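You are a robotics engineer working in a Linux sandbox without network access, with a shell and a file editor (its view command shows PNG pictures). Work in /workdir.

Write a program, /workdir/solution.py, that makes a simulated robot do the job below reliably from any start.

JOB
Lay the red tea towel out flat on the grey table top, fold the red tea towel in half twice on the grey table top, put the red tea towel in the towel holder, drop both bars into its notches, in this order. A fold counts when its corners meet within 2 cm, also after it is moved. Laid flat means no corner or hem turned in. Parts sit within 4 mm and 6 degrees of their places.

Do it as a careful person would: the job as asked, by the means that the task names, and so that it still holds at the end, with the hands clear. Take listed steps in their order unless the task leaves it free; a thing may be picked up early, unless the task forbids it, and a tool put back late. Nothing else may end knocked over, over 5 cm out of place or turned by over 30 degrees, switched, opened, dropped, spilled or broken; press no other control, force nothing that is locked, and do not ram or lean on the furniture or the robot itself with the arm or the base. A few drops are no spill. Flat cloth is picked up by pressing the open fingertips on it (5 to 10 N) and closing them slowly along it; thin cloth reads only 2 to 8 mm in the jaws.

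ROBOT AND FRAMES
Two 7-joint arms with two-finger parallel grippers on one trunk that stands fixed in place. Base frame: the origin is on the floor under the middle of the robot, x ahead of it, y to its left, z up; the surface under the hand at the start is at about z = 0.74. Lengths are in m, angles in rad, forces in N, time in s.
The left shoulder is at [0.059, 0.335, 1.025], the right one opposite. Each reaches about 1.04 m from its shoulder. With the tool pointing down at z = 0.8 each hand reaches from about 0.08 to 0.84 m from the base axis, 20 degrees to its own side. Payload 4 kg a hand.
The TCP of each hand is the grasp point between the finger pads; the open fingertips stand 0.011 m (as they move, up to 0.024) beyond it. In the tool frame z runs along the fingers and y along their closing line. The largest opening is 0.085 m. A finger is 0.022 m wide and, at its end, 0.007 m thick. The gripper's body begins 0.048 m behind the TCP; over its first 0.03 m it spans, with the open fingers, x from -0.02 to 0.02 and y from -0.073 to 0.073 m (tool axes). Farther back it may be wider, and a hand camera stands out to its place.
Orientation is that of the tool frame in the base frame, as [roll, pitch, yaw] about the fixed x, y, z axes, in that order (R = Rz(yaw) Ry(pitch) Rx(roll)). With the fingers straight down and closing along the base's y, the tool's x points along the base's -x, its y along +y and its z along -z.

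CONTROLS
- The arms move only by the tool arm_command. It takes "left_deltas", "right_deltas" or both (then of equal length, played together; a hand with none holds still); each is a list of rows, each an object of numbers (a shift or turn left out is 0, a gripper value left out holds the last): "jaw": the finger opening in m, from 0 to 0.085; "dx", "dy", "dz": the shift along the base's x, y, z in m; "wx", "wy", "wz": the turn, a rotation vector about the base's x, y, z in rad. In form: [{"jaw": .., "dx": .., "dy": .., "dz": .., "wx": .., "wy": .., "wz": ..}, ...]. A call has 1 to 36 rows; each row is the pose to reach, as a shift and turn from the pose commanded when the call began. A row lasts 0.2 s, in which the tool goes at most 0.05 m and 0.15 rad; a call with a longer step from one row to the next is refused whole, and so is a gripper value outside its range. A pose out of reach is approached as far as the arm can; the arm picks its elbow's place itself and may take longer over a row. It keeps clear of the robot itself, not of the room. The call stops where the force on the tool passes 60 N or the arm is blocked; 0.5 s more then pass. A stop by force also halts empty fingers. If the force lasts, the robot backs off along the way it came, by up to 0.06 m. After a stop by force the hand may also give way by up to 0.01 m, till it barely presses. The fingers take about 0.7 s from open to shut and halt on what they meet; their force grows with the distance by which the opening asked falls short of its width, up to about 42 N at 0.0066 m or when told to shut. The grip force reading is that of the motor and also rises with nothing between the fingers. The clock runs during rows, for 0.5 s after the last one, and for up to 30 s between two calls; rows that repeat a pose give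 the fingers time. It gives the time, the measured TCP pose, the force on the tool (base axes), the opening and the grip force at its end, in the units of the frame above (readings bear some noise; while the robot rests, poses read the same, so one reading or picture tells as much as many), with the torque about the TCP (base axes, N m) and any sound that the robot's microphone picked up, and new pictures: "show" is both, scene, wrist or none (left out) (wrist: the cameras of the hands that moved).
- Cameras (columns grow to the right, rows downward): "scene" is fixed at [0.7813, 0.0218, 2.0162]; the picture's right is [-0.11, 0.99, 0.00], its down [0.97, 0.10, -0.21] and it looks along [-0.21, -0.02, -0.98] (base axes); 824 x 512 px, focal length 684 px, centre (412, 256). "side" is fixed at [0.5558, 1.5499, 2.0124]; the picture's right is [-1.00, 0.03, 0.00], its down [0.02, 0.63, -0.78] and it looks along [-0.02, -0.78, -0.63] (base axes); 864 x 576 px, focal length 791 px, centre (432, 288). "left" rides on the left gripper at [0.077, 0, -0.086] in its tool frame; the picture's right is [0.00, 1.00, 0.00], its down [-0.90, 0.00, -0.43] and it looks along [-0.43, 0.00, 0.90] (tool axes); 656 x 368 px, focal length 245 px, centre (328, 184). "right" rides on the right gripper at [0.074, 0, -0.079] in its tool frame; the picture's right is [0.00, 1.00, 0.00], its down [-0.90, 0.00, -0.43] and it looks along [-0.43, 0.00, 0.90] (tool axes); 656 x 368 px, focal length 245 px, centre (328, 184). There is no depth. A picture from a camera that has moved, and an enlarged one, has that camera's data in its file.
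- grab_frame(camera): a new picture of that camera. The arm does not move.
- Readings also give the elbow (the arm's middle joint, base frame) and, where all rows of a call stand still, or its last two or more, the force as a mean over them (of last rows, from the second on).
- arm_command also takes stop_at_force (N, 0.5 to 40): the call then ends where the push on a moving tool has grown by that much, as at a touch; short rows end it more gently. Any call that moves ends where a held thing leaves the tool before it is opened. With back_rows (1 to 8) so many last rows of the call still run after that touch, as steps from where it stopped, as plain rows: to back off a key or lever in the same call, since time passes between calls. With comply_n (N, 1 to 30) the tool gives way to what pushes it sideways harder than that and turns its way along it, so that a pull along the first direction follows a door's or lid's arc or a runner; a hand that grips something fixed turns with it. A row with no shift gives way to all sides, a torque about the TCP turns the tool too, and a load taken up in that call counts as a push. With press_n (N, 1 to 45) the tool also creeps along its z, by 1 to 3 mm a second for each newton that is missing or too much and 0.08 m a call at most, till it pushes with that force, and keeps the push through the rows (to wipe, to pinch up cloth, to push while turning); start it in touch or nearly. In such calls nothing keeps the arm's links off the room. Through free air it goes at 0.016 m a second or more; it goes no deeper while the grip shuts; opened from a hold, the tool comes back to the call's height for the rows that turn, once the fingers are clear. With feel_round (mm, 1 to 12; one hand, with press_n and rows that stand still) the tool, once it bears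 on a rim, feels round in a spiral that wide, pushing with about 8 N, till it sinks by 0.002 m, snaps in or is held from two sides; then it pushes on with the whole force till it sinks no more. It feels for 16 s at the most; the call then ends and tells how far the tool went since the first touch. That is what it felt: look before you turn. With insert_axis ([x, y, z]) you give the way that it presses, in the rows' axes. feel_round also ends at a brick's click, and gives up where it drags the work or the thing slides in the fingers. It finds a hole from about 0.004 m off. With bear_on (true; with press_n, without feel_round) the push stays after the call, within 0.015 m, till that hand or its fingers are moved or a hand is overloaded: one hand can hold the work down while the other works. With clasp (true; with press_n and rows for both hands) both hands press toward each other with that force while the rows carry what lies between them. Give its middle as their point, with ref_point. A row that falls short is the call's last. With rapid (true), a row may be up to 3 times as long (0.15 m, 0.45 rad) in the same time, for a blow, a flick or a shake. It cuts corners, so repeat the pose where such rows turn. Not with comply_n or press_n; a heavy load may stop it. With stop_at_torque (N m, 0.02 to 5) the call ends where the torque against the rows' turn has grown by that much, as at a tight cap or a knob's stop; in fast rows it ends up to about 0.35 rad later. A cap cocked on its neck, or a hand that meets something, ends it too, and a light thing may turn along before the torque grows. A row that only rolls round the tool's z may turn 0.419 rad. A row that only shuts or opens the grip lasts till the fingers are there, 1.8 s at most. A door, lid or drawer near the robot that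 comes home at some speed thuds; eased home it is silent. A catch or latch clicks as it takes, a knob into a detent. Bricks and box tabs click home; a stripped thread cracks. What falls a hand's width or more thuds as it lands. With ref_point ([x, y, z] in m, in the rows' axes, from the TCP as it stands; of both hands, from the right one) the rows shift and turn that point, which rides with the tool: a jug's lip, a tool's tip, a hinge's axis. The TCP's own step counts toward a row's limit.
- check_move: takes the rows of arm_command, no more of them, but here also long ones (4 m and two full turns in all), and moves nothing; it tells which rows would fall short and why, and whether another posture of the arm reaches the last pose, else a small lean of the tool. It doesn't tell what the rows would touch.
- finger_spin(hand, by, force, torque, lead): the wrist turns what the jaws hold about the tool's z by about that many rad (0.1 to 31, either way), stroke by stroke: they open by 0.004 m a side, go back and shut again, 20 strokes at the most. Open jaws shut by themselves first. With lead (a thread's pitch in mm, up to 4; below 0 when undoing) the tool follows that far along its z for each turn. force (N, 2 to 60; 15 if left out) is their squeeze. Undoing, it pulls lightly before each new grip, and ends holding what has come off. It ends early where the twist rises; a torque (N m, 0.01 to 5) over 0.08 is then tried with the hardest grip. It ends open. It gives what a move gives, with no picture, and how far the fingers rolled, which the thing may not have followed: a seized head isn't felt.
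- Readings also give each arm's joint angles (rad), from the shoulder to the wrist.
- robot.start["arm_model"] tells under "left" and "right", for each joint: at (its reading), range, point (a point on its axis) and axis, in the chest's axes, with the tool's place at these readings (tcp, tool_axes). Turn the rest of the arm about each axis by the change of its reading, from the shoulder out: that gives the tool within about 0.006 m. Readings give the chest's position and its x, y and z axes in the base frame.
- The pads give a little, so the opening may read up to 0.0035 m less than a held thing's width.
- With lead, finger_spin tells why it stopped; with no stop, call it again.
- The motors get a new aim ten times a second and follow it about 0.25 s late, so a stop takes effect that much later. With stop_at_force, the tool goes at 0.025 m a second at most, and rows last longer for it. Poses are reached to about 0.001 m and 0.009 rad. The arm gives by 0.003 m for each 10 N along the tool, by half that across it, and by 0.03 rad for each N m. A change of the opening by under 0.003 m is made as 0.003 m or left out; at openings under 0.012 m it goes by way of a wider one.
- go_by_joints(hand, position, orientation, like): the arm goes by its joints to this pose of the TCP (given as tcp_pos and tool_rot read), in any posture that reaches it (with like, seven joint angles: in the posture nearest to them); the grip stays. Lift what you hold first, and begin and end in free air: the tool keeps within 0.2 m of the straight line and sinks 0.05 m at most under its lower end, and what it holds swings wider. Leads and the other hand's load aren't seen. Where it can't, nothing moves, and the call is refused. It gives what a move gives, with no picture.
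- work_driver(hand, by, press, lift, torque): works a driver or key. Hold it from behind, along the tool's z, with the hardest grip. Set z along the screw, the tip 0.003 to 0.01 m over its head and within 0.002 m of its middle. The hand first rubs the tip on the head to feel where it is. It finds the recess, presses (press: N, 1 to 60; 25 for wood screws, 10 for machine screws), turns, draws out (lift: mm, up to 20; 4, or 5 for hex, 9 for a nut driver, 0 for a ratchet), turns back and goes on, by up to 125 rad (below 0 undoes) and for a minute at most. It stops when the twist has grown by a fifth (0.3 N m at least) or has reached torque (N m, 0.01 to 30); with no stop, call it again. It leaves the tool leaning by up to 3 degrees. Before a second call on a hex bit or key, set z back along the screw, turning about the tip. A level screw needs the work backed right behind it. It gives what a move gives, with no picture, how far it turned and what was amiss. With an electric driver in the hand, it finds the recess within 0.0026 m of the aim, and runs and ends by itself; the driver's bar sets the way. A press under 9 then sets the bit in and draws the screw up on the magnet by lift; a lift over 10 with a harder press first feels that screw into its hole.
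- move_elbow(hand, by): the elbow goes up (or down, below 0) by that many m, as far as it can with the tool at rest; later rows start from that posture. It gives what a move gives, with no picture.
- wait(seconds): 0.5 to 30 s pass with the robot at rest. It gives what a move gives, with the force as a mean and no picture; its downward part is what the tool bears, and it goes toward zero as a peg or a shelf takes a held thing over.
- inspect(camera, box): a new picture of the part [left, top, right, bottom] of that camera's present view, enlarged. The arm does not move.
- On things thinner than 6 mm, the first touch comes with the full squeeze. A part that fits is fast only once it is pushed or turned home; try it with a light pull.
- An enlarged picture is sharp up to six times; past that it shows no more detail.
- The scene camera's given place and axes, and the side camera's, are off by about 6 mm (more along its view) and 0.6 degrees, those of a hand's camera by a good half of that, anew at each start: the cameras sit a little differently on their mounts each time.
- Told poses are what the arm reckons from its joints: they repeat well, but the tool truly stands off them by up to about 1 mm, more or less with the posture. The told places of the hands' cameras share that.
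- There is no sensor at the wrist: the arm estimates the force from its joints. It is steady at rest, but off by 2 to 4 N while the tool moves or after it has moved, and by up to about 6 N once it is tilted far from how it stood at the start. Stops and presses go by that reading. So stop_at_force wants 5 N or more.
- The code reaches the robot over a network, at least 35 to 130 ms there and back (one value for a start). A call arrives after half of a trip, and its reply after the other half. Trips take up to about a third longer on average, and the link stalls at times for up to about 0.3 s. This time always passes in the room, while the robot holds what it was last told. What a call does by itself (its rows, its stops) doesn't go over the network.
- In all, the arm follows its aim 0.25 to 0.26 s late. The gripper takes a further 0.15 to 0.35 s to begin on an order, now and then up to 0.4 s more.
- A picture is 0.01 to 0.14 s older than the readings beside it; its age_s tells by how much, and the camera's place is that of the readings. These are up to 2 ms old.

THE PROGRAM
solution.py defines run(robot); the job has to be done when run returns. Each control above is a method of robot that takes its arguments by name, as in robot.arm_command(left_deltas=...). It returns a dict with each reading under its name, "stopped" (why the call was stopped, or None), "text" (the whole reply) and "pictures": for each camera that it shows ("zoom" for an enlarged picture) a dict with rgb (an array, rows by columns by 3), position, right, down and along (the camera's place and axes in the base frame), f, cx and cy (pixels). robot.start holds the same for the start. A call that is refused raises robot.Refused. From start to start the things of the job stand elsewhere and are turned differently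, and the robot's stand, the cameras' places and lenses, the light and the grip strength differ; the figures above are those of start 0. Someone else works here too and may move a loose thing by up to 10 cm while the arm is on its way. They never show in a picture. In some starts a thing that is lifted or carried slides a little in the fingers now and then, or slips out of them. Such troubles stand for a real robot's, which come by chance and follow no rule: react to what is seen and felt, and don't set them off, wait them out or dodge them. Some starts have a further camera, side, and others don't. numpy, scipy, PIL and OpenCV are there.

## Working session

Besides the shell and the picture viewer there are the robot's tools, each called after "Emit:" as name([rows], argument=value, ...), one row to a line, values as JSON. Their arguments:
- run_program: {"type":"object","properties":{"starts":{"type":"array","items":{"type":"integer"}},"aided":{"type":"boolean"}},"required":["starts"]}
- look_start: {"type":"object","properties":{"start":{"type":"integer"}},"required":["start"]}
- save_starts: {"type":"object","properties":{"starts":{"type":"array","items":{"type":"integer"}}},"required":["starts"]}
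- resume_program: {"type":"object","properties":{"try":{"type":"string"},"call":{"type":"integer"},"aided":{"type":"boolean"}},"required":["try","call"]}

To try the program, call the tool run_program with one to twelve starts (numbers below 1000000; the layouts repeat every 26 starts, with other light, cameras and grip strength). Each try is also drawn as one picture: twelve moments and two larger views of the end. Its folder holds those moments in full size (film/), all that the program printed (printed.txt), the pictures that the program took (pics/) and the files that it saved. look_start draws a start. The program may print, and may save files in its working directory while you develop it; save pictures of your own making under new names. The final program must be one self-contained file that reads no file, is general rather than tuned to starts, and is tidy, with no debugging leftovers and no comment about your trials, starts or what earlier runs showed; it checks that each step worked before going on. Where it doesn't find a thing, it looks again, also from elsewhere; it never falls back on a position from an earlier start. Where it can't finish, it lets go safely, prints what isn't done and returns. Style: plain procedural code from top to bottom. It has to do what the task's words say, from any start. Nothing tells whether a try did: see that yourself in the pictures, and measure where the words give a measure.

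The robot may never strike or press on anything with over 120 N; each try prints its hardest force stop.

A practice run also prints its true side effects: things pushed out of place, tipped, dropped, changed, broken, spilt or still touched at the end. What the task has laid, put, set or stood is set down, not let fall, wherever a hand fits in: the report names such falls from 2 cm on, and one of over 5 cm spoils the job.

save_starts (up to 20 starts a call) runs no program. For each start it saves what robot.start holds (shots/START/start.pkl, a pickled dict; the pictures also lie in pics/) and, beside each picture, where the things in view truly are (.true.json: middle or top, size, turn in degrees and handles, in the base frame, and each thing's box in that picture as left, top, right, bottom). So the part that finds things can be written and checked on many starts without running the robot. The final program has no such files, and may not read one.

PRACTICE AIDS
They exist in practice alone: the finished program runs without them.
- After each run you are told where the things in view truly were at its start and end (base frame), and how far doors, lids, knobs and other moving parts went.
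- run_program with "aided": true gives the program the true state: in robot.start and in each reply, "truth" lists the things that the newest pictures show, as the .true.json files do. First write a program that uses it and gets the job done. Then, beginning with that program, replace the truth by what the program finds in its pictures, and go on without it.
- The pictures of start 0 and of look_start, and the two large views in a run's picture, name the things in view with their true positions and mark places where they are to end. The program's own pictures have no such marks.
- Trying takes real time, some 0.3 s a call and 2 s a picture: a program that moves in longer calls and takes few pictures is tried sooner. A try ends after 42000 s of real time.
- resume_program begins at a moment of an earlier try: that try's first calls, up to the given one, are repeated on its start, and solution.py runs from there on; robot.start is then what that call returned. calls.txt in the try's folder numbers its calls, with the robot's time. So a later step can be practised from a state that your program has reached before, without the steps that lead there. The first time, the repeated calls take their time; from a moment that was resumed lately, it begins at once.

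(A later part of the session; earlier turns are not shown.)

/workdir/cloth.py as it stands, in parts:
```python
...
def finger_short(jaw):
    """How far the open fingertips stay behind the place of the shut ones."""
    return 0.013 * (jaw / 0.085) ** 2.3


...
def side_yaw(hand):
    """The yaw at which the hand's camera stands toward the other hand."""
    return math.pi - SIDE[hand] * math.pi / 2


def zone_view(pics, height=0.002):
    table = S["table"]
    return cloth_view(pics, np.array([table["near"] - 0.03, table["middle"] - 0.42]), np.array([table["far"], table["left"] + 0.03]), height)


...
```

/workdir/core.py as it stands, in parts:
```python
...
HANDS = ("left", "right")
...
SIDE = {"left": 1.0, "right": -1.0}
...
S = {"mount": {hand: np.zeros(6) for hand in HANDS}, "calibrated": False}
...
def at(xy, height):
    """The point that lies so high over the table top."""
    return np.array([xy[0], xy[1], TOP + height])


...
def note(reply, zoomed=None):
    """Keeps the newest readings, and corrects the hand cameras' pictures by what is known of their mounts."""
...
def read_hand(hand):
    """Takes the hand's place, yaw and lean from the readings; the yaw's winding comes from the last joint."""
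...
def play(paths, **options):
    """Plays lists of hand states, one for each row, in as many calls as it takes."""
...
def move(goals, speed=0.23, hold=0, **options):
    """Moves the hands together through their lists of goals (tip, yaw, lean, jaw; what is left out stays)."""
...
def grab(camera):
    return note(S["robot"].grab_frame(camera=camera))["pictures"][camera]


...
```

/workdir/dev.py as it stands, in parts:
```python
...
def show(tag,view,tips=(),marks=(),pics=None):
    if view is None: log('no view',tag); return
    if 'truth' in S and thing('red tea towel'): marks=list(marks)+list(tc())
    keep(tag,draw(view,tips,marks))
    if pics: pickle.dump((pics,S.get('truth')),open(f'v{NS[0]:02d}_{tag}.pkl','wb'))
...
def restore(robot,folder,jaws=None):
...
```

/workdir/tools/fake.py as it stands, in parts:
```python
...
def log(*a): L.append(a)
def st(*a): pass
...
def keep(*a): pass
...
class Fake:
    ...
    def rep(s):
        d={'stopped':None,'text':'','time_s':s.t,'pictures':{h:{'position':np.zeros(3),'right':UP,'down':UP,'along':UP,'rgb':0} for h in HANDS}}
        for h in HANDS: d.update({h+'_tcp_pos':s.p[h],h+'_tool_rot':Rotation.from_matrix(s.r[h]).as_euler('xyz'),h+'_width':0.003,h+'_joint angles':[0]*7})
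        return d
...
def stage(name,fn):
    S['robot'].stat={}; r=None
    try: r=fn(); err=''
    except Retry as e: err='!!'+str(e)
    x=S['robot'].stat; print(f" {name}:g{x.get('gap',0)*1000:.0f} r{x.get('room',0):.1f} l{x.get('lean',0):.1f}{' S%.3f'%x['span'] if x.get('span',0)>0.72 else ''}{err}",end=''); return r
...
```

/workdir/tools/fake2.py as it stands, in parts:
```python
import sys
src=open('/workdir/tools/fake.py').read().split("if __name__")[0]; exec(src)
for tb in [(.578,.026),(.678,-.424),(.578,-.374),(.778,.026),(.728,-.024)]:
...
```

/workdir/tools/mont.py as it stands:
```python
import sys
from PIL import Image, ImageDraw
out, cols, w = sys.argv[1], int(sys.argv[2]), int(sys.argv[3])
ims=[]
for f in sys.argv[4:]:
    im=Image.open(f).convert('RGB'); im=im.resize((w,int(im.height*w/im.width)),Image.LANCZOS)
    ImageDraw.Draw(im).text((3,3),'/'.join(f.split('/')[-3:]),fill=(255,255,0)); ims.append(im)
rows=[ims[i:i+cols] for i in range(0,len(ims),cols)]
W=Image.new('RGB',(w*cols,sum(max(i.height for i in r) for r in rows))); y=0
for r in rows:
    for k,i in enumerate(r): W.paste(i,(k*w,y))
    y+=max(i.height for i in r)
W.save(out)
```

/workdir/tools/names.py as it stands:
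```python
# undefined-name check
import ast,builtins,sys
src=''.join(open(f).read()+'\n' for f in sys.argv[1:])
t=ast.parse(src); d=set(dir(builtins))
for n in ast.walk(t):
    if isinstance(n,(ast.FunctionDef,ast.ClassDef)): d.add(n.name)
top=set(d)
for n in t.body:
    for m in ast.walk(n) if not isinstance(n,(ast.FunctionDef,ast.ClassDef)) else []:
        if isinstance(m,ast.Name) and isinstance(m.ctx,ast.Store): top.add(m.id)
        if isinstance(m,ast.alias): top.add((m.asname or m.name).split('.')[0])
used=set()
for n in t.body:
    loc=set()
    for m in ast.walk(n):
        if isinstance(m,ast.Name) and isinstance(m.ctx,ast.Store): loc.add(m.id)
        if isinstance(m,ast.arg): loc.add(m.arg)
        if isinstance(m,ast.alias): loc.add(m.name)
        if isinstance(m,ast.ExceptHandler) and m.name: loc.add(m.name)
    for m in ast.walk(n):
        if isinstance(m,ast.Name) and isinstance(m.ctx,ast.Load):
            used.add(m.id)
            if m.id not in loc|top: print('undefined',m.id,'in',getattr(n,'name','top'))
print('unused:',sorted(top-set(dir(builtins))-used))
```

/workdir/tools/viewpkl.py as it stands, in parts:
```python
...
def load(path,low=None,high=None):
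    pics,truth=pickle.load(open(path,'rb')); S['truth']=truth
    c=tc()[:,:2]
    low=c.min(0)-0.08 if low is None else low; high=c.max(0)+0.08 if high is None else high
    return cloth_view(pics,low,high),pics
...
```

```bash
cd /workdir; for s in 13 4 7 9 18 3; do echo "== $s"; grep -E "^(spread|again|TROUBLE|FLAT|FOLD|IN|weak|gaps|box|   off|diagonal|hem span)" runs/030_start$s/log.txt | cut -c1-150; done
```

```text
== 13
spread 0.1926
   off left 0.0119 stopped in row 21 (left hand): the force on the tool changed []
   off right 0.0126 stopped in row 21 (left hand): the force on the tool changed []
diagonal span 0.5685
   off left 0.0338 stopped in row 8 (left hand): the force on the tool changed  []
   off right 0.0346 stopped in row 8 (left hand): the force on the tool changed  []
hem span 0.4247
spread 0.8861
spread 0.883
spread 1.0222
spread 1.0279
box [0.555, 0.193] 89.9 0.4949 0.3571 0.0074 0.0036 [0.001, 0.007, 0.009, 0.003] [0.5, 0.364] free 1.0
gaps [0.349, 0.347, 0.492, 0.479, 0.603, 0.591]
box [0.555, 0.193] 89.9 0.4919 0.3556 0.0068 0.0041 [0.002, 0.006, 0.009, 0.001] [0.499, 0.364] free 1.0
FLAT
FOLD1
box [0.456, 0.189] 90.0 0.4973 0.1799 0.0079 0.006 [0.0, 0.008, 0.003, 0.004] [0.505, 0.191] free 1.0
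gaps [0.008, 0.005, 0.492, 0.491, 0.497, 0.486]
box [0.456, 0.19] 90.0 0.494 0.1785 0.0082 0.0062 [0.0, 0.008, 0.003, 0.004] [0.501, 0.19] free 1.0
FOLD2
gaps [0.193, 0.098, 0.023, 0.119, 0.086, 0.196]
gaps [0.193, 0.098, 0.023, 0.119, 0.086, 0.196]
gaps [0.193, 0.098, 0.023, 0.119, 0.086, 0.196]
TROUBLE the towel is not where it was
gaps [0.193, 0.098, 0.023, 0.119, 0.086, 0.196] []
== 4
spread 0.2127
diagonal span 0.5923
   off left 0.019 stopped in row 11 (left hand): the force on the tool changed []
   off right 0.0175 stopped in row 11 (left hand): the force on the tool changed []
again: the left hand is empty
spread 0.24
   off right 0.2709  ['right hand out of reach, approached as far as the arm can: row 12 (row 12: joint 1, 6 at its end (1 is at the shoulder); short 
again: a hand fell short of its goal
spread 0.2479
   off right 0.2716  ['right hand out of reach, approached as far as the arm can: row 12 (row 12: joint 1, 6 at its end (1 is at the shoulder); short 
again: a hand fell short of its goal
spread 0.2675
diagonal span 0.5908
   off left 0.0208 stopped in row 10 (left hand): the force on the tool changed []
   off right 0.02 stopped in row 10 (left hand): the force on the tool changed []
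hem span 0.4523
spread 0.9128
spread 0.8945
   off left 0.2751 stopped in row 4 (right hand): the held thing left the tool; []
   off right 0.2761 stopped in row 4 (right hand): the held thing left the tool; []
again: stopped in row 4 (right hand): the held thing left the tool; the commanded pose is now the measured one
spread 0.2195
weak tip
   off right 0.2401  ['right hand out of reach, approached as far as the arm can: row 13 (row 13: joint 1, 6 at its end (1 is at the shoulder); short 
again: a hand fell short of its goal
spread 0.2036
   off left 0.0026 stopped in row 20 (left hand): the force on the tool changed []
   off right 0.0021 stopped in row 20 (left hand): the force on the tool changed []
diagonal span 0.5888
   off right 0.0534  ['right hand out of reach, approached as far as the arm can: row 26 (row 26: joint 1, 7 at its end (1 is at the shoulder); short 
again: a hand fell short of its goal
spread 0.1969
   off right 0.2646  ['right hand out of reach, approached as far as the arm can: row 12 (row 12: joint 1 at its end (1 is at the shoulder); short by 
again: a hand fell short of its goal
TROUBLE the towel does not lie flat
gaps [0.091, 0.094, 0.231, 0.241, 0.304, 0.156] []
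== 7
spread 0.2109
   off left 0.0029 stopped in row 20 (right hand): the force on the tool change []
   off right 0.0029 stopped in row 20 (right hand): the force on the tool change []
diagonal span 0.5874
weak tip
   off left 0.034 stopped in row 8 (right hand): the force on the tool changed []
   off right 0.0331 stopped in row 8 (right hand): the force on the tool changed []
hem span 0.4259
spread 0.9015
spread 0.8908
spread 0.89
spread 1.0078
spread 1.0168
box [0.553, 0.045] 87.6 0.4918 0.355 0.0118 0.0058 [0.002, 0.006, 0.017, 0.004] [0.498, 0.365] free 1.0
gaps [0.348, 0.341, 0.472, 0.493, 0.603, 0.582]
box [0.554, 0.045] 87.6 0.4903 0.3538 0.0113 0.0068 [0.003, 0.004, 0.016, 0.003] [0.497, 0.366] free 1.0
FLAT
weak ridge
FOLD1
box [0.455, 0.035] 90.0 0.5015 0.1765 0.0126 0.0067 [0.002, 0.006, 0.013, 0.018] [0.507, 0.189] free 1.0
gaps [0.009, 0.018, 0.485, 0.492, 0.501, 0.476]
box [0.455, 0.035] 90.1 0.5 0.1744 0.0121 0.0074 [0.002, 0.005, 0.012, 0.017] [0.505, 0.189] free 1.0
FOLD2
gaps [0.064, 0.033, 0.055, 0.037, 0.087, 0.03]
box [0.495, 0.028] -93.9 0.248 0.1824 0.0126 0.0093 [0.014, 0.014, 0.008, 0.011] [0.258, 0.198] free 1.0
gaps [0.067, 0.044, 0.055, 0.028, 0.09, 0.034]
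gaps [0.065, 0.048, 0.054, 0.028, 0.091, 0.033]
gaps [0.085, 0.057, 0.041, 0.014, 0.096, 0.049]
IN
gaps [0.085, 0.057, 0.041, 0.014, 0.096, 0.049]
box [0.523, -0.44] -94.0 0.2771 0.1757 0.0207 0.0153 [0.025, 0.021, 0.008, 0.017] [0.293, 0.199] free 1.0
gaps [0.085, 0.057, 0.041, 0.014, 0.096, 0.049] [([0.518, -0.474, 0.77], -90.0, 0)]
== 9
spread 0.1807
   off left 0.0182 stopped in row 19 (right hand): the force on the tool change []
   off right 0.0194 stopped in row 19 (right hand): the force on the tool change []
diagonal span 0.5554
   off left 0.0285 stopped in row 9 (left hand): the force on the tool changed  []
   off right 0.0279 stopped in row 9 (left hand): the force on the tool changed  []
hem span 0.4366
spread 0.8655
spread 0.8618
spread 1.0203
spread 1.0252
box [0.606, -0.143] 91.3 0.4947 0.3553 0.0073 0.0079 [0.001, 0.007, 0.008, 0.002] [0.505, 0.363] free 1.0
gaps [0.351, 0.348, 0.496, 0.478, 0.604, 0.596]
box [0.606, -0.143] 91.4 0.4938 0.3537 0.0077 0.0067 [0.001, 0.008, 0.008, 0.001] [0.504, 0.363] free 1.0
FLAT
FOLD1
box [0.498, -0.143] 89.7 0.4983 0.1792 0.0068 0.0054 [0.003, 0.007, 0.001, 0.004] [0.505, 0.19] free 1.0
gaps [0.012, 0.002, 0.494, 0.491, 0.496, 0.489]
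box [0.498, -0.143] 89.8 0.4962 0.1771 0.0076 0.0061 [0.003, 0.008, 0.0, 0.003] [0.503, 0.188] free 1.0
   off left 0.0086  []
   off left 0.3317  ['left hand out of reach, approached as far as the arm can: row 3 (row 3: the arm would meet the other arm; short by 0.013 m and 0
   off right 0.3277  ['left hand out of reach, approached as far as the arm can: row 3 (row 3: the arm would meet the other arm; short by 0.013 m and 
TROUBLE a hand fell short of its goal
gaps [0.012, 0.002, 0.274, 0.271, 0.276, 0.269] []
== 18
spread 0.2076
diagonal span 0.5915
   off left 0.0215 stopped in row 10 (left hand): the force on the tool changed []
   off right 0.0214 stopped in row 10 (left hand): the force on the tool changed []
hem span 0.4502
spread 0.9085
spread 0.8949
spread 1.0308
spread 1.0269
box [0.655, 0.212] 92.7 0.4938 0.3572 0.0062 0.0072 [0.003, 0.005, 0.008, 0.004] [0.507, 0.366] free 1.0
gaps [0.352, 0.354, 0.472, 0.498, 0.605, 0.595]
box [0.657, 0.212] 92.9 0.4929 0.3572 0.0075 0.0072 [0.002, 0.004, 0.008, 0.005] [0.505, 0.369] free 1.0
FLAT
FOLD1
box [0.541, 0.212] 91.4 0.5081 0.1815 0.0156 0.0092 [0.003, 0.009, 0.006, 0.019] [0.518, 0.198] free 1.0
gaps [0.017, 0.035, 0.491, 0.497, 0.513, 0.475]
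box [0.541, 0.213] 91.3 0.5049 0.1795 0.0153 0.0112 [0.003, 0.01, 0.005, 0.018] [0.516, 0.199] free 1.0
TROUBLE the towel's middle cannot be pinched
gaps [0.02, 0.037, 0.464, 0.465, 0.484, 0.445] []
== 3
spread 0.1758
   off left 0.0652 stopped in row 9 (right hand): the force on the tool changed []
   off right 0.067 stopped in row 9 (right hand): the force on the tool changed []
diagonal span 0.4608
diagonal span 0.5917
   off left 0.0202 stopped in row 10 (right hand): the force on the tool change []
   off right 0.0202 stopped in row 10 (right hand): the force on the tool change []
hem span 0.4527
spread 0.9142
spread 0.9092
spread 1.0289
spread 1.0304
box [0.555, -0.239] 89.7 0.4929 0.3595 0.0058 0.0043 [0.007, 0.004, 0.005, 0.005] [0.5, 0.365] free 1.0
gaps [0.342, 0.337, 0.49, 0.482, 0.598, 0.588]
box [0.555, -0.239] 89.8 0.4909 0.3598 0.0063 0.0049 [0.004, 0.004, 0.003, 0.001] [0.499, 0.366] free 1.0
FLAT
   off left 0.0082  []
FOLD1
box [0.454, -0.239] 89.9 0.496 0.1804 0.0072 0.0059 [0.002, 0.008, 0.001, 0.006] [0.502, 0.191] free 1.0
gaps [0.003, 0.02, 0.488, 0.495, 0.497, 0.486]
box [0.455, -0.24] 90.1 0.4939 0.1784 0.0069 0.0067 [0.002, 0.008, 0.001, 0.005] [0.501, 0.191] free 1.0
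FOLD2
gaps [0.134, 0.098, 0.058, 0.061, 0.153, 0.093]
box [0.593, -0.163] -97.6 0.2757 0.1922 0.0289 0.0422 [0.032, 0.009, 0.016, 0.018] [0.307, 0.238] free 1.0
gaps [0.134, 0.1, 0.055, 0.062, 0.153, 0.091]
gaps [0.134, 0.098, 0.053, 0.061, 0.15, 0.092]
gaps [0.145, 0.095, 0.048, 0.02, 0.142, 0.097]
IN
gaps [0.145, 0.095, 0.048, 0.02, 0.142, 0.097]
gaps [0.145, 0.095, 0.048, 0.02, 0.142, 0.097]
gaps [0.145, 0.095, 0.048, 0.02, 0.142, 0.097]
TROUBLE the towel is not where it was
gaps [0.145, 0.095, 0.048, 0.02, 0.142, 0.097] [([0.618, -0.724, 0.77], -90.0, 0)]
```

```bash
cd /workdir; for s in 13 7 3 9 18; do echo "== $s"; sed -n '/^FOLD1/,$p' runs/030_start$s/log.txt | grep -A1 -E "^\[(shut|fold2|stack)" | grep -v '^--' | cut -c1-230; done; ls runs/030_start{13,7,3}/ | grep -E "fold2.jpg|stack.jpg"; python3 tools/mont.py /tmp/m.jpg 5 400 $(for s in 13 7 3; do ls runs/030_start$s/v*fold2.jpg; ls runs/030_start$s/v*stack.jpg | head -2; done)
```

```text
== 13
[shut] t=217.6 real=1645 l:[0.527, 0.19, 0.743] y180 w=0.0027 F=[-1.4, 1.2, 8.9] r:[0.392, 0.191, 0.745] y360 w=0.0027 F=[-2.3, -0.8, 8.2]
       [[0.372, 0.422, 0.754], [0.377, 0.419, 0.75], [0.376, -0.045, 0.741], [0.377, -0.04, 0.743]] 0.47 0.76 
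[fold2] t=219.2 real=1663 l:[0.524, 0.189, 0.806] y180 w=0.0027 F=[-1.0, 0.9, 1.1] r:[0.389, 0.188, 0.804] y360 w=0.0027 F=[-1.6, 2.1, -1.2]
       [[0.363, 0.402, 0.752], [0.372, 0.404, 0.749], [0.378, -0.03, 0.741], [0.378, -0.025, 0.743]] 0.44 0.818 
[fold2] t=222.7 real=1693 l:[0.557, 0.298, 1.005] y180 w=0.0027 F=[-1.3, -1.5, -0.9] r:[0.421, 0.299, 1.005] y360 w=0.0027 F=[-1.0, -0.1, -0.2]
       [[0.403, 0.307, 0.77], [0.565, 0.273, 0.741], [0.479, 0.253, 0.741], [0.418, 0.31, 0.771]] 0.1 1.016 
[fold2] t=226.5 real=1731 l:[0.604, -0.041, 0.752] y180 w=0.0033 F=[-1.4, 0.8, 1.4] r:[0.467, -0.042, 0.752] y360 w=0.0027 F=[-0.9, 1.1, 0.3]
       [[0.434, 0.184, 0.746], [0.627, 0.192, 0.741], [0.511, 0.221, 0.741], [0.433, 0.162, 0.741]] 0.31 0.766 
== 7
[shut] t=232.3 real=1626 l:[0.524, 0.035, 0.744] y180 w=0.002 F=[-0.8, -0.1, 7.2] r:[0.393, 0.035, 0.744] y360 w=0.002 F=[0.8, -0.7, 8.9]
       [[0.377, -0.203, 0.746], [0.376, -0.194, 0.747], [0.368, 0.258, 0.749], [0.387, 0.261, 0.752]] 0.47 0.757 
[fold2] t=233.7 real=1641 l:[0.522, 0.036, 0.804] y180 w=0.002 F=[-0.8, 0.2, -1.2] r:[0.39, 0.034, 0.807] y360 w=0.0016 F=[-0.8, 0.7, 2.0]
       [[0.378, -0.183, 0.745], [0.378, -0.174, 0.747], [0.365, 0.239, 0.747], [0.384, 0.242, 0.752]] 0.43 0.817 
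[fold2] t=237.7 real=1674 l:[0.535, 0.26, 1.006] y180 w=0.002 F=[-0.2, -0.3, -1.4] r:[0.404, 0.26, 1.004] y360 w=0.0016 F=[0.9, 0.7, 1.0]
       [[0.459, 0.215, 0.741], [0.406, 0.248, 0.772], [0.397, 0.257, 0.771], [0.441, 0.268, 0.757]] 0.08 1.015 
[fold2] t=241.7 real=1711 l:[0.554, -0.081, 0.752] y180 w=0.002 F=[-0.3, 0.5, -0.1] r:[0.421, -0.08, 0.752] y360 w=0.0016 F=[0.0, 0.5, 3.1]
       [[0.487, 0.119, 0.757], [0.426, 0.116, 0.75], [0.406, 0.145, 0.741], [0.437, 0.14, 0.744]] 0.26 0.773 
[stack] t=255.6 real=1753 l:[0.42, 0.34, 0.94] y180 w=0.03 F=[-0.3, 0.4, -0.4] r:[0.476, 0.046, 0.953] y180 w=0.0852 F=[-1.0, -1.4, 1.4]
       [[0.488, 0.122, 0.755], [0.425, 0.117, 0.745], [0.406, 0.148, 0.741], [0.439, 0.143, 0.742]] 0.26 0.775 
[shut] t=261.2 real=1788 l:[0.42, 0.34, 0.94] y180 w=0.03 F=[-0.2, 0.3, 0.0] r:[0.489, -0.07, 0.742] y176 w=0.002 F=[0.5, -3.0, 8.1]
       [[0.488, 0.122, 0.755], [0.425, 0.117, 0.745], [0.406, 0.149, 0.741], [0.439, 0.144, 0.742]] 0.26 0.776 
== 3
[shut] t=251.5 real=1903 l:[0.391, -0.241, 0.744] y0 w=0.0024 F=[-0.1, 2.3, 9.2] r:[0.526, -0.241, 0.743] y180 w=0.0065 F=[0.0, -0.7, 7.9]
       [[0.373, -0.474, 0.741], [0.377, -0.475, 0.741], [0.37, -0.007, 0.741], [0.374, -0.016, 0.759]] 0.47 0.759 
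[fold2] t=253.9 real=1929 l:[0.387, -0.239, 0.803] y-0 w=0.0024 F=[0.3, 0.0, -0.3] r:[0.523, -0.239, 0.806] y180 w=0.0065 F=[0.7, 0.3, -0.1]
       [[0.37, -0.45, 0.741], [0.377, -0.455, 0.741], [0.371, -0.027, 0.741], [0.374, -0.036, 0.759]] 0.43 0.819 
[fold2] t=258.6 real=1979 l:[0.443, 0.061, 1.005] y-0 w=0.0024 F=[-0.7, 0.9, -0.2] r:[0.578, 0.061, 1.005] y180 w=0.0065 F=[0.0, 0.8, 0.8]
       [[0.426, 0.044, 0.773], [0.54, 0.026, 0.741], [0.524, 0.052, 0.741], [0.435, 0.06, 0.774]] 0.07 1.018 
[fold2] t=262.5 real=2022 l:[0.525, -0.28, 0.752] y0 w=0.0024 F=[-0.8, 1.6, -1.4] r:[0.66, -0.28, 0.752] y180 w=0.0065 F=[-0.8, 1.2, -0.2]
       [[0.465, -0.09, 0.749], [0.598, -0.074, 0.741], [0.597, -0.013, 0.742], [0.51, -0.053, 0.755]] 0.3 0.77 
[stack] t=278.5 real=2071 l:[0.42, 0.319, 0.939] y180 w=0.0304 F=[-0.9, -0.9, -0.7] r:[0.58, -0.154, 0.953] y180 w=0.0852 F=[0.9, 0.2, 0.2]
       [[0.465, -0.09, 0.75], [0.598, -0.074, 0.741], [0.597, -0.013, 0.742], [0.509, -0.053, 0.755]] 0.31 0.772 
[shut] t=284.3 real=2103 l:[0.42, 0.319, 0.939] y180 w=0.0304 F=[-1.0, -1.3, -1.3] r:[0.579, -0.274, 0.743] y172 w=0.01 F=[-1.0, -2.7, 7.5]
       [[0.466, -0.09, 0.75], [0.598, -0.075, 0.741], [0.596, -0.013, 0.741], [0.509, -0.053, 0.755]] 0.3 0.772 
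== 9
[shut] t=201.0 real=1403 l:[0.435, -0.146, 0.743] y-0 w=0.0047 F=[1.4, -2.0, 8.4] r:[0.569, -0.143, 0.743] y180 w=0.0036 F=[0.9, 0.7, 7.3]
       [[0.41, 0.084, 0.752], [0.412, 0.079, 0.741], [0.419, -0.377, 0.741], [0.418, -0.375, 0.742]] 0.47 0.759 
[fold2] t=202.5 real=1424 l:[0.431, -0.14, 0.802] y-0 w=0.004 F=[2.5, -0.6, 1.1] r:[0.565, -0.144, 0.804] y180 w=0.0036 F=[1.7, 1.4, -1.3]
       [[0.411, 0.064, 0.752], [0.413, 0.059, 0.741], [0.411, -0.352, 0.741], [0.41, -0.35, 0.742]] 0.43 0.819 
== 18
[shut] t=210.1 real=1433 l:[0.613, 0.213, 0.743] y181 w=0.0 F=[-0.6, 0.1, 8.1] r:[0.476, 0.213, 0.746] y361 w=0.0041 F=[-0.4, -0.1, 8.6]
       [[0.46, -0.021, 0.747], [0.457, -0.002, 0.743], [0.488, 0.462, 0.741], [0.456, 0.443, 0.745]] 0.5 0.759 
v19_fold2.jpg
v20_fold2.jpg
v21_fold2.jpg
v23_stack.jpg
v24_stack.jpg
v25_stack.jpg
v21_fold2.jpg
v22_fold2.jpg
v23_fold2.jpg
v25_stack.jpg
v26_stack.jpg
v27_stack.jpg
v28_stack.jpg
v29_stack.jpg
v23_fold2.jpg
v24_fold2.jpg
v25_fold2.jpg
v27_stack.jpg
v28_stack.jpg
v29_stack.jpg
```

View /tmp/m.jpg

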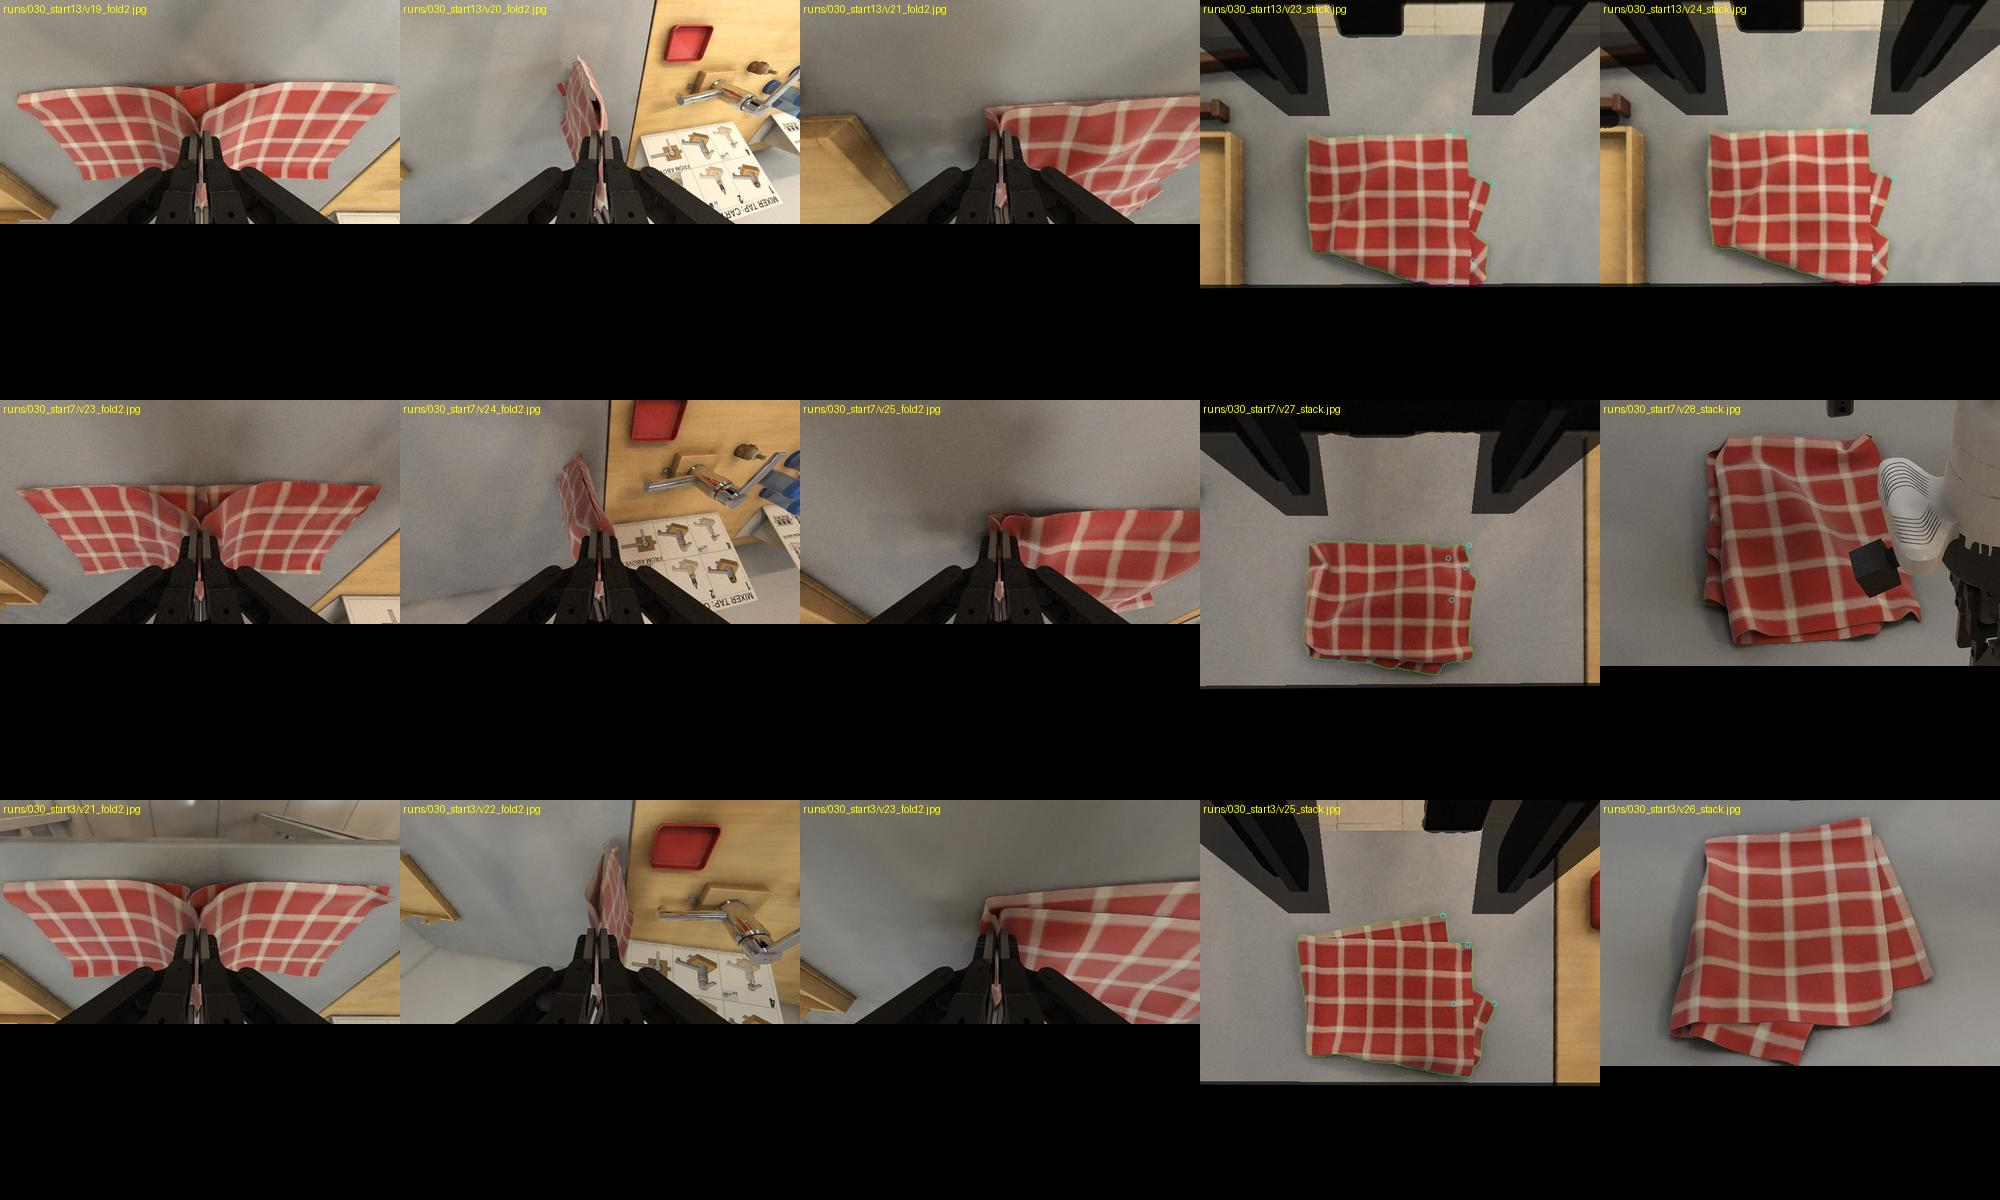

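```bash
cd /workdir
for s in 13 7 3 9 18; do echo "== $s"; grep -A1 -E "^\[(survey)" runs/030_start$s/log.txt | grep -v -E '^--|^\[survey' | python3 -c "
import sys,ast
for l in sys.stdin:
    i=l.index(']]')+2; c=ast.literal_eval(l[:i].strip()); print(' '.join('(%4d %4d %2d)'%(p[0]*1000,p[1]*1000,round((p[2]-.741)*1000)) for p in c),l[i:].strip()[:12])
"; done; grep -B3 -A1 "right hand out of reach" runs/030_start4/log.txt | cut -c1-330 | head -40; grep "out of reach" runs/030_start9/log.txt | head -1; grep leans runs/030_start9/log.txt; grep -n "" runs/030_start13/calls.txt | sed -n '58,70p' | cut -c1-120
```

```text
== 13
( 430  209  5) ( 386   98  0) ( 460    3 41) ( 596  232  0) 0.19 0.814
( 409  441  6) ( 675  424 12) ( 757  -19  6) ( 406  -52  0) 0.86 0.765
( 409  441  6) ( 675  424 12) ( 757  -19  6) ( 406  -52  0) 0.86 0.765
( 740  429  3) ( 388  435  8) ( 377  -57  0) ( 718  -50 15) 0.98 0.756
( 380  441  5) ( 729  427  7) ( 728  -52 11) ( 381  -51  0) 0.98 0.752
( 373  437 14) ( 377  431 10) ( 375  -60  0) ( 375  -55  2) 0.51 0.755
== 7
( 405   76  0) ( 352  -29  0) ( 446  -41 45) ( 600   91  2) 0.21 0.816
( 701 -199 26) ( 390 -209  2) ( 407  288  0) ( 689  258  6) 0.86 0.772
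( 701 -199 26) ( 390 -209  2) ( 407  288  0) ( 689  258  6) 0.86 0.772
( 702 -199 26) ( 389 -204  3) ( 413  285  0) ( 687  260  7) 0.85 0.772
( 396 -205  6) ( 731 -201 19) ( 748  273 10) ( 411  277  8) 0.97 0.76
( 721 -206  9) ( 373 -195  5) ( 390  298  2) ( 729  266 10) 0.98 0.753
( 373 -216  5) ( 372 -207  6) ( 387  285  8) ( 379  269 11) 0.51 0.755
== 3
( 620 -239 10) ( 535 -325  4) ( 600 -336 52) ( 773 -271  0) 0.16 0.818
( 409 -494  0) ( 685 -481  3) ( 701   -2 13) ( 415  -11 18) 0.88 0.763
( 409 -494  0) ( 685 -481  3) ( 701   -2 13) ( 415  -11 18) 0.88 0.763
( 722 -480 13) ( 380 -480  0) ( 377   13  0) ( 730    4  0) 0.99 0.754
( 378 -486  0) ( 720 -479 15) ( 722    3 15) ( 385    4 16) 0.99 0.757
( 373 -488  1) ( 375 -486  0) ( 372    9  0) ( 375    0 18) 0.51 0.759
== 9
( 535 -102  1) ( 479 -191  0) ( 603 -205 52) ( 741 -143  0) 0.18 0.807
( 480  127  8) ( 731   91  2) ( 760 -367 27) ( 438 -366  0) 0.82 0.773
( 480  127  8) ( 731   91  2) ( 760 -367 27) ( 438 -366  0) 0.82 0.773
( 758   99  3) ( 423   91  0) ( 417 -395  0) ( 764 -384 12) 0.98 0.756
( 428   99  9) ( 779   94  7) ( 790 -384  5) ( 442 -397  0) 0.98 0.751
( 417  104 11) ( 418   99  0) ( 416 -392  0) ( 415 -390  1) 0.5 0.757
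== 18
( 637  311  0) ( 563  198  0) ( 614   89  8) ( 753  318  5) 0.2 0.811
( 794  -10 29) ( 493  -14  0) ( 509  481  0) ( 767  434  1) 0.86 0.775
( 794  -10 29) ( 493  -14  0) ( 509  481  0) ( 767  434  1) 0.86 0.775
( 504  -54  1) ( 843  -23 16) ( 820  462  8) ( 475  432  8) 0.99 0.757
( 846  -19  8) ( 495  -41  0) ( 472  456  0) ( 826  453  5) 0.99 0.754
( 467  -44  6) ( 464  -28  2) ( 479  469  0) ( 452  447  4) 0.52 0.755
hems []
[shut] t=109.5 real=767 l:[0.39, 0.107, 0.99] y180 w=0.0851 F=[-0.7, -1.1, 1.0] r:[0.676, -0.186, 0.743] y228 w=0.0028 F=[0.0, -0.5, 3.3]
       [[0.47, -0.073, 0.741], [0.45, -0.209, 0.743], [0.653, -0.238, 0.743], [0.682, -0.174, 0.759]] 0.21 0.796 
   off right 0.2709  ['right hand out of reach, approached as far as the arm can: row 12 (row 12: joint 1, 6 at its end (1 is at the shoulder); short by 0.045 m and 0.07 rad)']
again: a hand fell short of its goal
--
hems []
[shut] t=139.1 real=955 l:[0.39, 0.172, 0.991] y180 w=0.0851 F=[0.1, -0.7, 0.9] r:[0.678, -0.184, 0.742] y308 w=0.0025 F=[0.1, 1.0, 6.1]
       [[0.513, -0.19, 0.741], [0.434, -0.264, 0.741], [0.619, -0.19, 0.741], [0.672, -0.178, 0.757]] 0.23 0.818 
   off right 0.2716  ['right hand out of reach, approached as far as the arm can: row 12 (row 12: joint 1, 6 at its end (1 is at the shoulder); short by 0.045 m and 0.052 rad)']
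again: a hand fell short of its goal
--
weak tip
[shut] t=302.7 real=2027 l:[0.389, 0.129, 0.99] y180 w=0.0851 F=[-0.5, -1.1, 0.6] r:[0.701, -0.209, 0.742] y267 w=0.0036 F=[-0.1, 0.2, 6.1]
       [[0.702, -0.205, 0.747], [0.531, -0.162, 0.744], [0.52, -0.216, 0.741], [0.467, -0.184, 0.753]] 0.21 0.788 
   off right 0.2401  ['right hand out of reach, approached as far as the arm can: row 13 (row 13: joint 1, 6 at its end (1 is at the shoulder); short by 0.022 m and 0.017 rad)']
again: a hand fell short of its goal
--
       [[0.231, -0.122, 0.77], [0.293, 0.028, 0.901], [0.348, -0.044, 1.354], [0.339, -0.064, 1.02]] 0.1 1.354 
[over] t=384.1 real=2555 l:[0.19, -0.033, 1.139] y90 w=0.002 F=[-0.9, -0.4, 1.8] r:[0.39, -0.363, 0.99] y180 w=0.0703 F=[-1.6, -0.1, 1.1]
       [[0.044, -0.004, 0.741], [0.181, 0.015, 0.694], [0.187, -0.044, 1.152], [0.2, -0.071, 0.817]] 0.11 1.152 
   off right 0.0534  ['right hand out of reach, approached as far as the arm can: row 26 (row 26: joint 1, 7 at its end (1 is at the shoulder); short by 0.014 m and 0.0 rad)']
again: a hand fell short of its goal
--
hems []
[shut] t=417.5 real=2745 l:[0.39, 0.156, 0.99] y180 w=0.0851 F=[-1.8, 0.2, 0.8] r:[0.658, -0.175, 0.742] y280 w=0.002 F=[1.0, -0.5, 6.8]
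       [[0.417, -0.077, 0.741], [0.449, -0.176, 0.751], [0.66, -0.184, 0.751], [0.581, -0.223, 0.741]] 0.18 0.8 
   off right 0.2646  ['right hand out of reach, approached as far as the arm can: row 12 (row 12: joint 1 at its end (1 is at the shoulder); short by 0.045 m and 0.017 rad)']
again: a hand fell short of its goal
   off left 0.3317  ['left hand out of reach, approached as far as the arm can: row 3 (row 3: the arm would meet the other arm; short by 0.013 m and 0.0 rad)']
leans [[0.232, 0.233, 0.264, 0.245, 0.255, 0.265, 0.254, 0.248], [0.154, 0.16, 0.173, 0.414, 0.266, 0.194, 0.16, 0.15]]
58:58 182.1 s arm_command
59:59 184.1 s arm_command
60:60 187.3 s arm_command
61:61 190.9 s arm_command
62:62 193.9 s arm_command
63:63 196.0 s arm_command
64:64 198.1 s arm_command
65:65 202.1 s arm_command
66:66 203.9 s arm_command
67:67 217.6 s arm_command
68:68 219.2 s arm_command
69:69 222.7 s arm_command
70:70 226.5 s arm_command
```

```bash
cd /workdir; cat > exp.py <<'E'
def hem_x(view,y):
    o=view['outline']; p=o[np.abs(o[:,1]-y)<0.012]; return float(np.median(p[p[:,0]<view['middle'][0],0]))
def scoop(jobs,push=7,rows=8):
    goals,paths={},{}
    for h,(edge,depth,outer,lean) in jobs.items():
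        gap=depth+outer; xy=edge+[depth-gap/2,0]
        goals[h]=[{'tip':at(xy,0.05),'yaw':side_yaw(h),'lean':(lean(gap),0),'jaw':gap},{'tip':at(xy,0.018)},{'tip':at(xy,0.007-finger_short(gap))}]
        paths[h]=[{'jaw':gap*k,'shift':np.array([gap*(1-k)/2,0,0]),'lean':np.array([lean(gap*k),0])} for k in [1.0]*5+list(np.linspace(1,0,rows)[1:])+[0.0]]
    move(goals,speed=0.18)
    play({h:[{**S[h],'jaw':r['jaw'],'lean':r['lean'],'tip':S[h]['tip']+r['shift']} for r in p] for h,p in paths.items()},press_n=push)
    st('shut')
def rise_of(r): return lambda g: math.asin(min(0.3,r/(g+0.007)))
def lift_look(hands,tag,height=0.06):
    for h in hands: keep(tag+'shut'+h[0],note(S['robot'].inspect(camera=h,box=[188,120,468,277]))['pictures']['zoom']['rgb'])
    r=move({h:{'tip':at(S[h]['tip'],height)} for h in hands},speed=0.15,show='wrist'); st('lift')
    for h in hands: keep(tag+h[0],r['pictures'][h]['rgb'])
E
cat > solution.py <<'E'
for f in ('core','find','cloth','fold','bars','main','dev','exp'): exec(open(f'/workdir/{f}.py').read())
def run(robot):
    restore(robot,'030_start13')
    view=zone_view([grab(h) for h in HANDS],0.004); show('strip',view)
    ys={h:0.19+SIDE[h]*0.1 for h in HANDS}; e={h:np.array([hem_x(view,ys[h]),ys[h]]) for h in HANDS}; log(e)
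    scoop({'left':(e['left'],0.035,0.01,rise_of(0.003)),'right':(e['right'],0.035,0.01,rise_of(0.005))})
    lift_look(HANDS,'a')
E
python3 tools/names.py core.py find.py cloth.py fold.py bars.py main.py dev.py exp.py solution.py; python3 - <<'E'
__name__='x'; exec(open('/workdir/tools/fake.py').read()); exec(open('/workdir/exp.py').read())
S['robot']=Fake(); note(S['robot'].rep())
for h in HANDS: S[h]={'yaw':math.pi,'jaw':0.085}; read_hand(h)
stage('s',lambda:scoop({'left':(np.array([.367,.29]),0.035,0.01,rise_of(0.003)),'right':(np.array([.367,.09]),0.035,0.01,rise_of(0.005))}))
E
```

```text
unused: ['START', 'begin', 'drop_bars', 'find_holder', 'find_zone', 'first_fold', 'into_holder', 'lay_flat', 'level_yaw', 'on_plane', 'second_fold', 'see_stack', 'set_table', 'snap']
 s:g2 r1.7 l0.1!!the hands would meet
```

```bash
cd /workdir; sed -i 's/SIDE\[h\]\*0.1 for/SIDE[h]*0.125 for/' solution.py; cat solution.py | tail -4
```

```text
    view=zone_view([grab(h) for h in HANDS],0.004); show('strip',view)
    ys={h:0.19+SIDE[h]*0.125 for h in HANDS}; e={h:np.array([hem_x(view,ys[h]),ys[h]]) for h in HANDS}; log(e)
    scoop({'left':(e['left'],0.035,0.01,rise_of(0.003)),'right':(e['right'],0.035,0.01,rise_of(0.005))})
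    lift_look(HANDS,'a')
```

Emit:
resume_program(try="030_start13", call=64, aided=true)

```text
start 13: the program crashed; ended at 198 s after 2 calls; force stops 0; side effects: none; picture: runs/031_start13/film.png
truly, at the start (base frame, m): red tea towel middle [0.476, 0.128, 0.765], its own corners [[0.43, 0.209, 0.746], [0.386, 0.098, 0.741], [0.46, 0.003, 0.782], [0.596, 0.232, 0.741]], 19% lying open; grey table top top [0.628, -0.024, 0.74], turned -90.0 degrees; towel holder top [0.568, -0.324, 0.748], turned -90.0 degrees; dark wooden bar middle [0.334, -0.237, 0.751], turned 6.0 degrees; dark wooden bar middle [0.403, -0.319, 0.751], turned -180.0 degrees; towel holder middle [0.568, -0.324, 0.77], turned -90.0 degrees
truly, at the end (base frame, m): red tea towel middle [0.451, 0.189, 0.742], its own corners [[0.373, 0.437, 0.755], [0.377, 0.431, 0.751], [0.375, -0.06, 0.741], [0.375, -0.055, 0.743]], 51% lying open; grey table top top [0.628, -0.024, 0.74], turned -90.0 degrees; towel holder top [0.568, -0.324, 0.748], turned -90.0 degrees; dark wooden bar middle [0.334, -0.237, 0.751], turned 6.0 degrees; dark wooden bar middle [0.403, -0.319, 0.751], turned -180.0 degrees; scrap dish middle [0.393, 0.584, 0.751], turned -90.0 degrees; tap handle middle [0.478, 0.724, 0.892], turned -90.0 degrees; ribbed cover nut middle [0.518, 0.724, 0.852], turned -90.0 degrees; towel holder middle [0.568, -0.324, 0.77], turned -90.0 degrees
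  return _methods._mean(a, axis=axis, dtype=dtype,
  ret = ret.dtype.type(ret / rcount)
Traceback (most recent call last):
  File "solution.py", line 6, in run
    scoop({'left':(e['left'],0.035,0.01,rise_of(0.003)),'right':(e['right'],0.035,0.01,rise_of(0.005))})
    ~~~~~^^^^^^^^^^^^^^^^^^^^^^^^^^^^^^^^^^^^^^^^^^^^^^^^^^^^^^^^^^^^^^^^^^^^^^^^^^^^^^^^^^^^^^^^^^^^^^^
  File "<string>", line 9, in scoop
  File "<string>", line 244, in move
ValueError: cannot convert float NaN to integer
```

```bash
cd /workdir; d=$(ls -td runs/0* | head -1); echo $d; tail -n +4 $d/log.txt | cut -c1-200; python3 tools/mont.py /tmp/m.jpg 3 560 $d/v*.jpg
```

```text
runs/031_start13
{'left': array([  nan, 0.315]), 'right': array([0.36547392, 0.065     ])}
```

View /tmp/m.jpg

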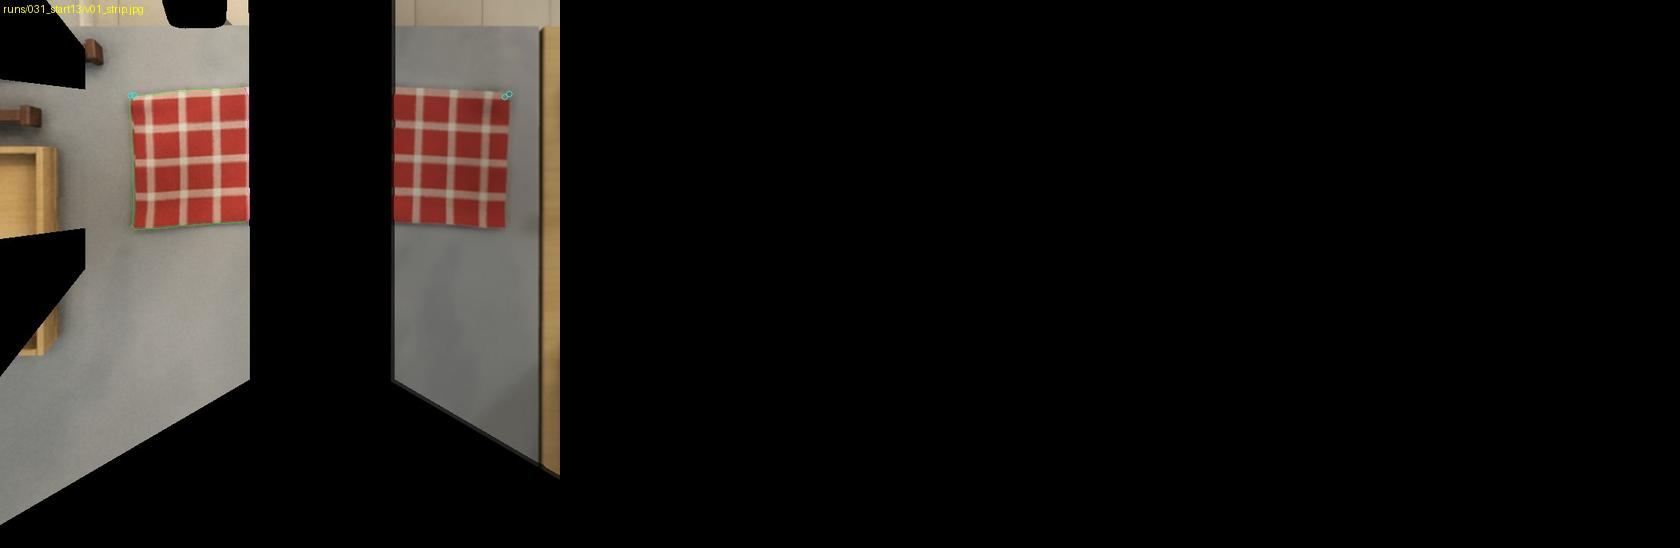

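```bash
cd /workdir; cat >> exp.py <<'E'
def saved_view(folder):
    import glob
    pics,_=pickle.load(open(sorted(glob.glob(f'/workdir/runs/{folder}/v*_measure.pkl'))[-1],'rb')); return zone_view(pics,0.004)
E
cat > solution.py <<'E'
for f in ('core','find','cloth','fold','bars','main','dev','exp'): exec(open(f'/workdir/{f}.py').read())
def run(robot):
    restore(robot,'030_start13'); view=saved_view('030_start13')
    ys={h:0.19+SIDE[h]*0.125 for h in HANDS}; e={h:np.array([hem_x(view,ys[h]),ys[h]]) for h in HANDS}; log(e)
    scoop({'left':(e['left'],0.035,0.01,rise_of(0.003)),'right':(e['right'],0.035,0.01,rise_of(0.005))})
    lift_look(HANDS,'a')
E
cat > tools/last.sh <<'E'
cd /workdir; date; d=$(ls -td runs/0* | head -1); echo $d; tail -n +4 $d/log.txt | grep -v -E "${3:-^   tight}" | cut -c1-200; python3 tools/mont.py /tmp/m.jpg ${1:-4} ${2:-450} $d/v*.jpg
E
cat tools/mont.py
```

```text
import sys
from PIL import Image, ImageDraw
out, cols, w = sys.argv[1], int(sys.argv[2]), int(sys.argv[3])
ims=[]
for f in sys.argv[4:]:
    im=Image.open(f).convert('RGB'); im=im.resize((w,int(im.height*w/im.width)),Image.LANCZOS)
    ImageDraw.Draw(im).text((3,3),'/'.join(f.split('/')[-3:]),fill=(255,255,0)); ims.append(im)
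rows=[ims[i:i+cols] for i in range(0,len(ims),cols)]
W=Image.new('RGB',(w*cols,sum(max(i.height for i in r) for r in rows))); y=0
for r in rows:
    for k,i in enumerate(r): W.paste(i,(k*w,y))
    y+=max(i.height for i in r)
W.save(out)
```

Emit:
resume_program(try="030_start13", call=64)

```text
start 13: the program crashed; ended at 207 s after 5 calls; force stops 0; side effects: red towel is still touched; picture: runs/032_start13/film.png
truly, at the start (base frame, m): red tea towel middle [0.476, 0.128, 0.765], its own corners [[0.43, 0.209, 0.746], [0.386, 0.098, 0.741], [0.46, 0.003, 0.782], [0.596, 0.232, 0.741]], 19% lying open; grey table top top [0.628, -0.024, 0.74], turned -90.0 degrees; towel holder top [0.568, -0.324, 0.748], turned -90.0 degrees; dark wooden bar middle [0.334, -0.237, 0.751], turned 6.0 degrees; dark wooden bar middle [0.403, -0.319, 0.751], turned -180.0 degrees; towel holder middle [0.568, -0.324, 0.77], turned -90.0 degrees
truly, at the end (base frame, m): red tea towel middle [0.459, 0.196, 0.75], its own corners [[0.353, 0.386, 0.741], [0.365, 0.405, 0.745], [0.392, -0.048, 0.741], [0.391, -0.044, 0.743]], 46% lying open; grey table top top [0.628, -0.024, 0.74], turned -90.0 degrees; towel holder top [0.568, -0.324, 0.748], turned -90.0 degrees; dark wooden bar middle [0.334, -0.237, 0.751], turned 6.0 degrees; dark wooden bar middle [0.403, -0.319, 0.751], turned -180.0 degrees; scrap dish middle [0.393, 0.584, 0.751], turned -90.0 degrees; ribbed cover nut middle [0.518, 0.724, 0.852], turned -90.0 degrees; tap handle middle [0.478, 0.724, 0.892], turned -90.0 degrees; towel holder middle [0.568, -0.324, 0.77], turned -90.0 degrees
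Traceback (most recent call last):
  File "solution.py", line 6, in run
    lift_look(HANDS,'a')
    ~~~~~~~~~^^^^^^^^^^^
  File "<string>", line 15, in lift_look
  File "<string>", line 249, in move
  File "<string>", line 211, in play
<run_path>.Retry: stopped in row 3 (right hand): the held thing left the tool; the commanded pose is now the measured one
```

```bash
bash /workdir/tools/last.sh 2 600
```

```text
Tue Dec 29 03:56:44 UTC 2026
runs/032_start13
{'left': array([0.36552397, 0.315     ]), 'right': array([0.36499854, 0.065     ])}
[shut] t=205.2 real=47 l:[0.399, 0.314, 0.742] y90 w=0.0027 F=[-3.6, 0.9, 6.1] r:[0.399, 0.067, 0.743] y270 w=0.0057 F=[-4.1, 0.6, 4.4]
   off left 0.0019 stopped in row 3 (right hand): the held thing left the tool; []
   off right 0.0023 stopped in row 3 (right hand): the held thing left the tool; []
```

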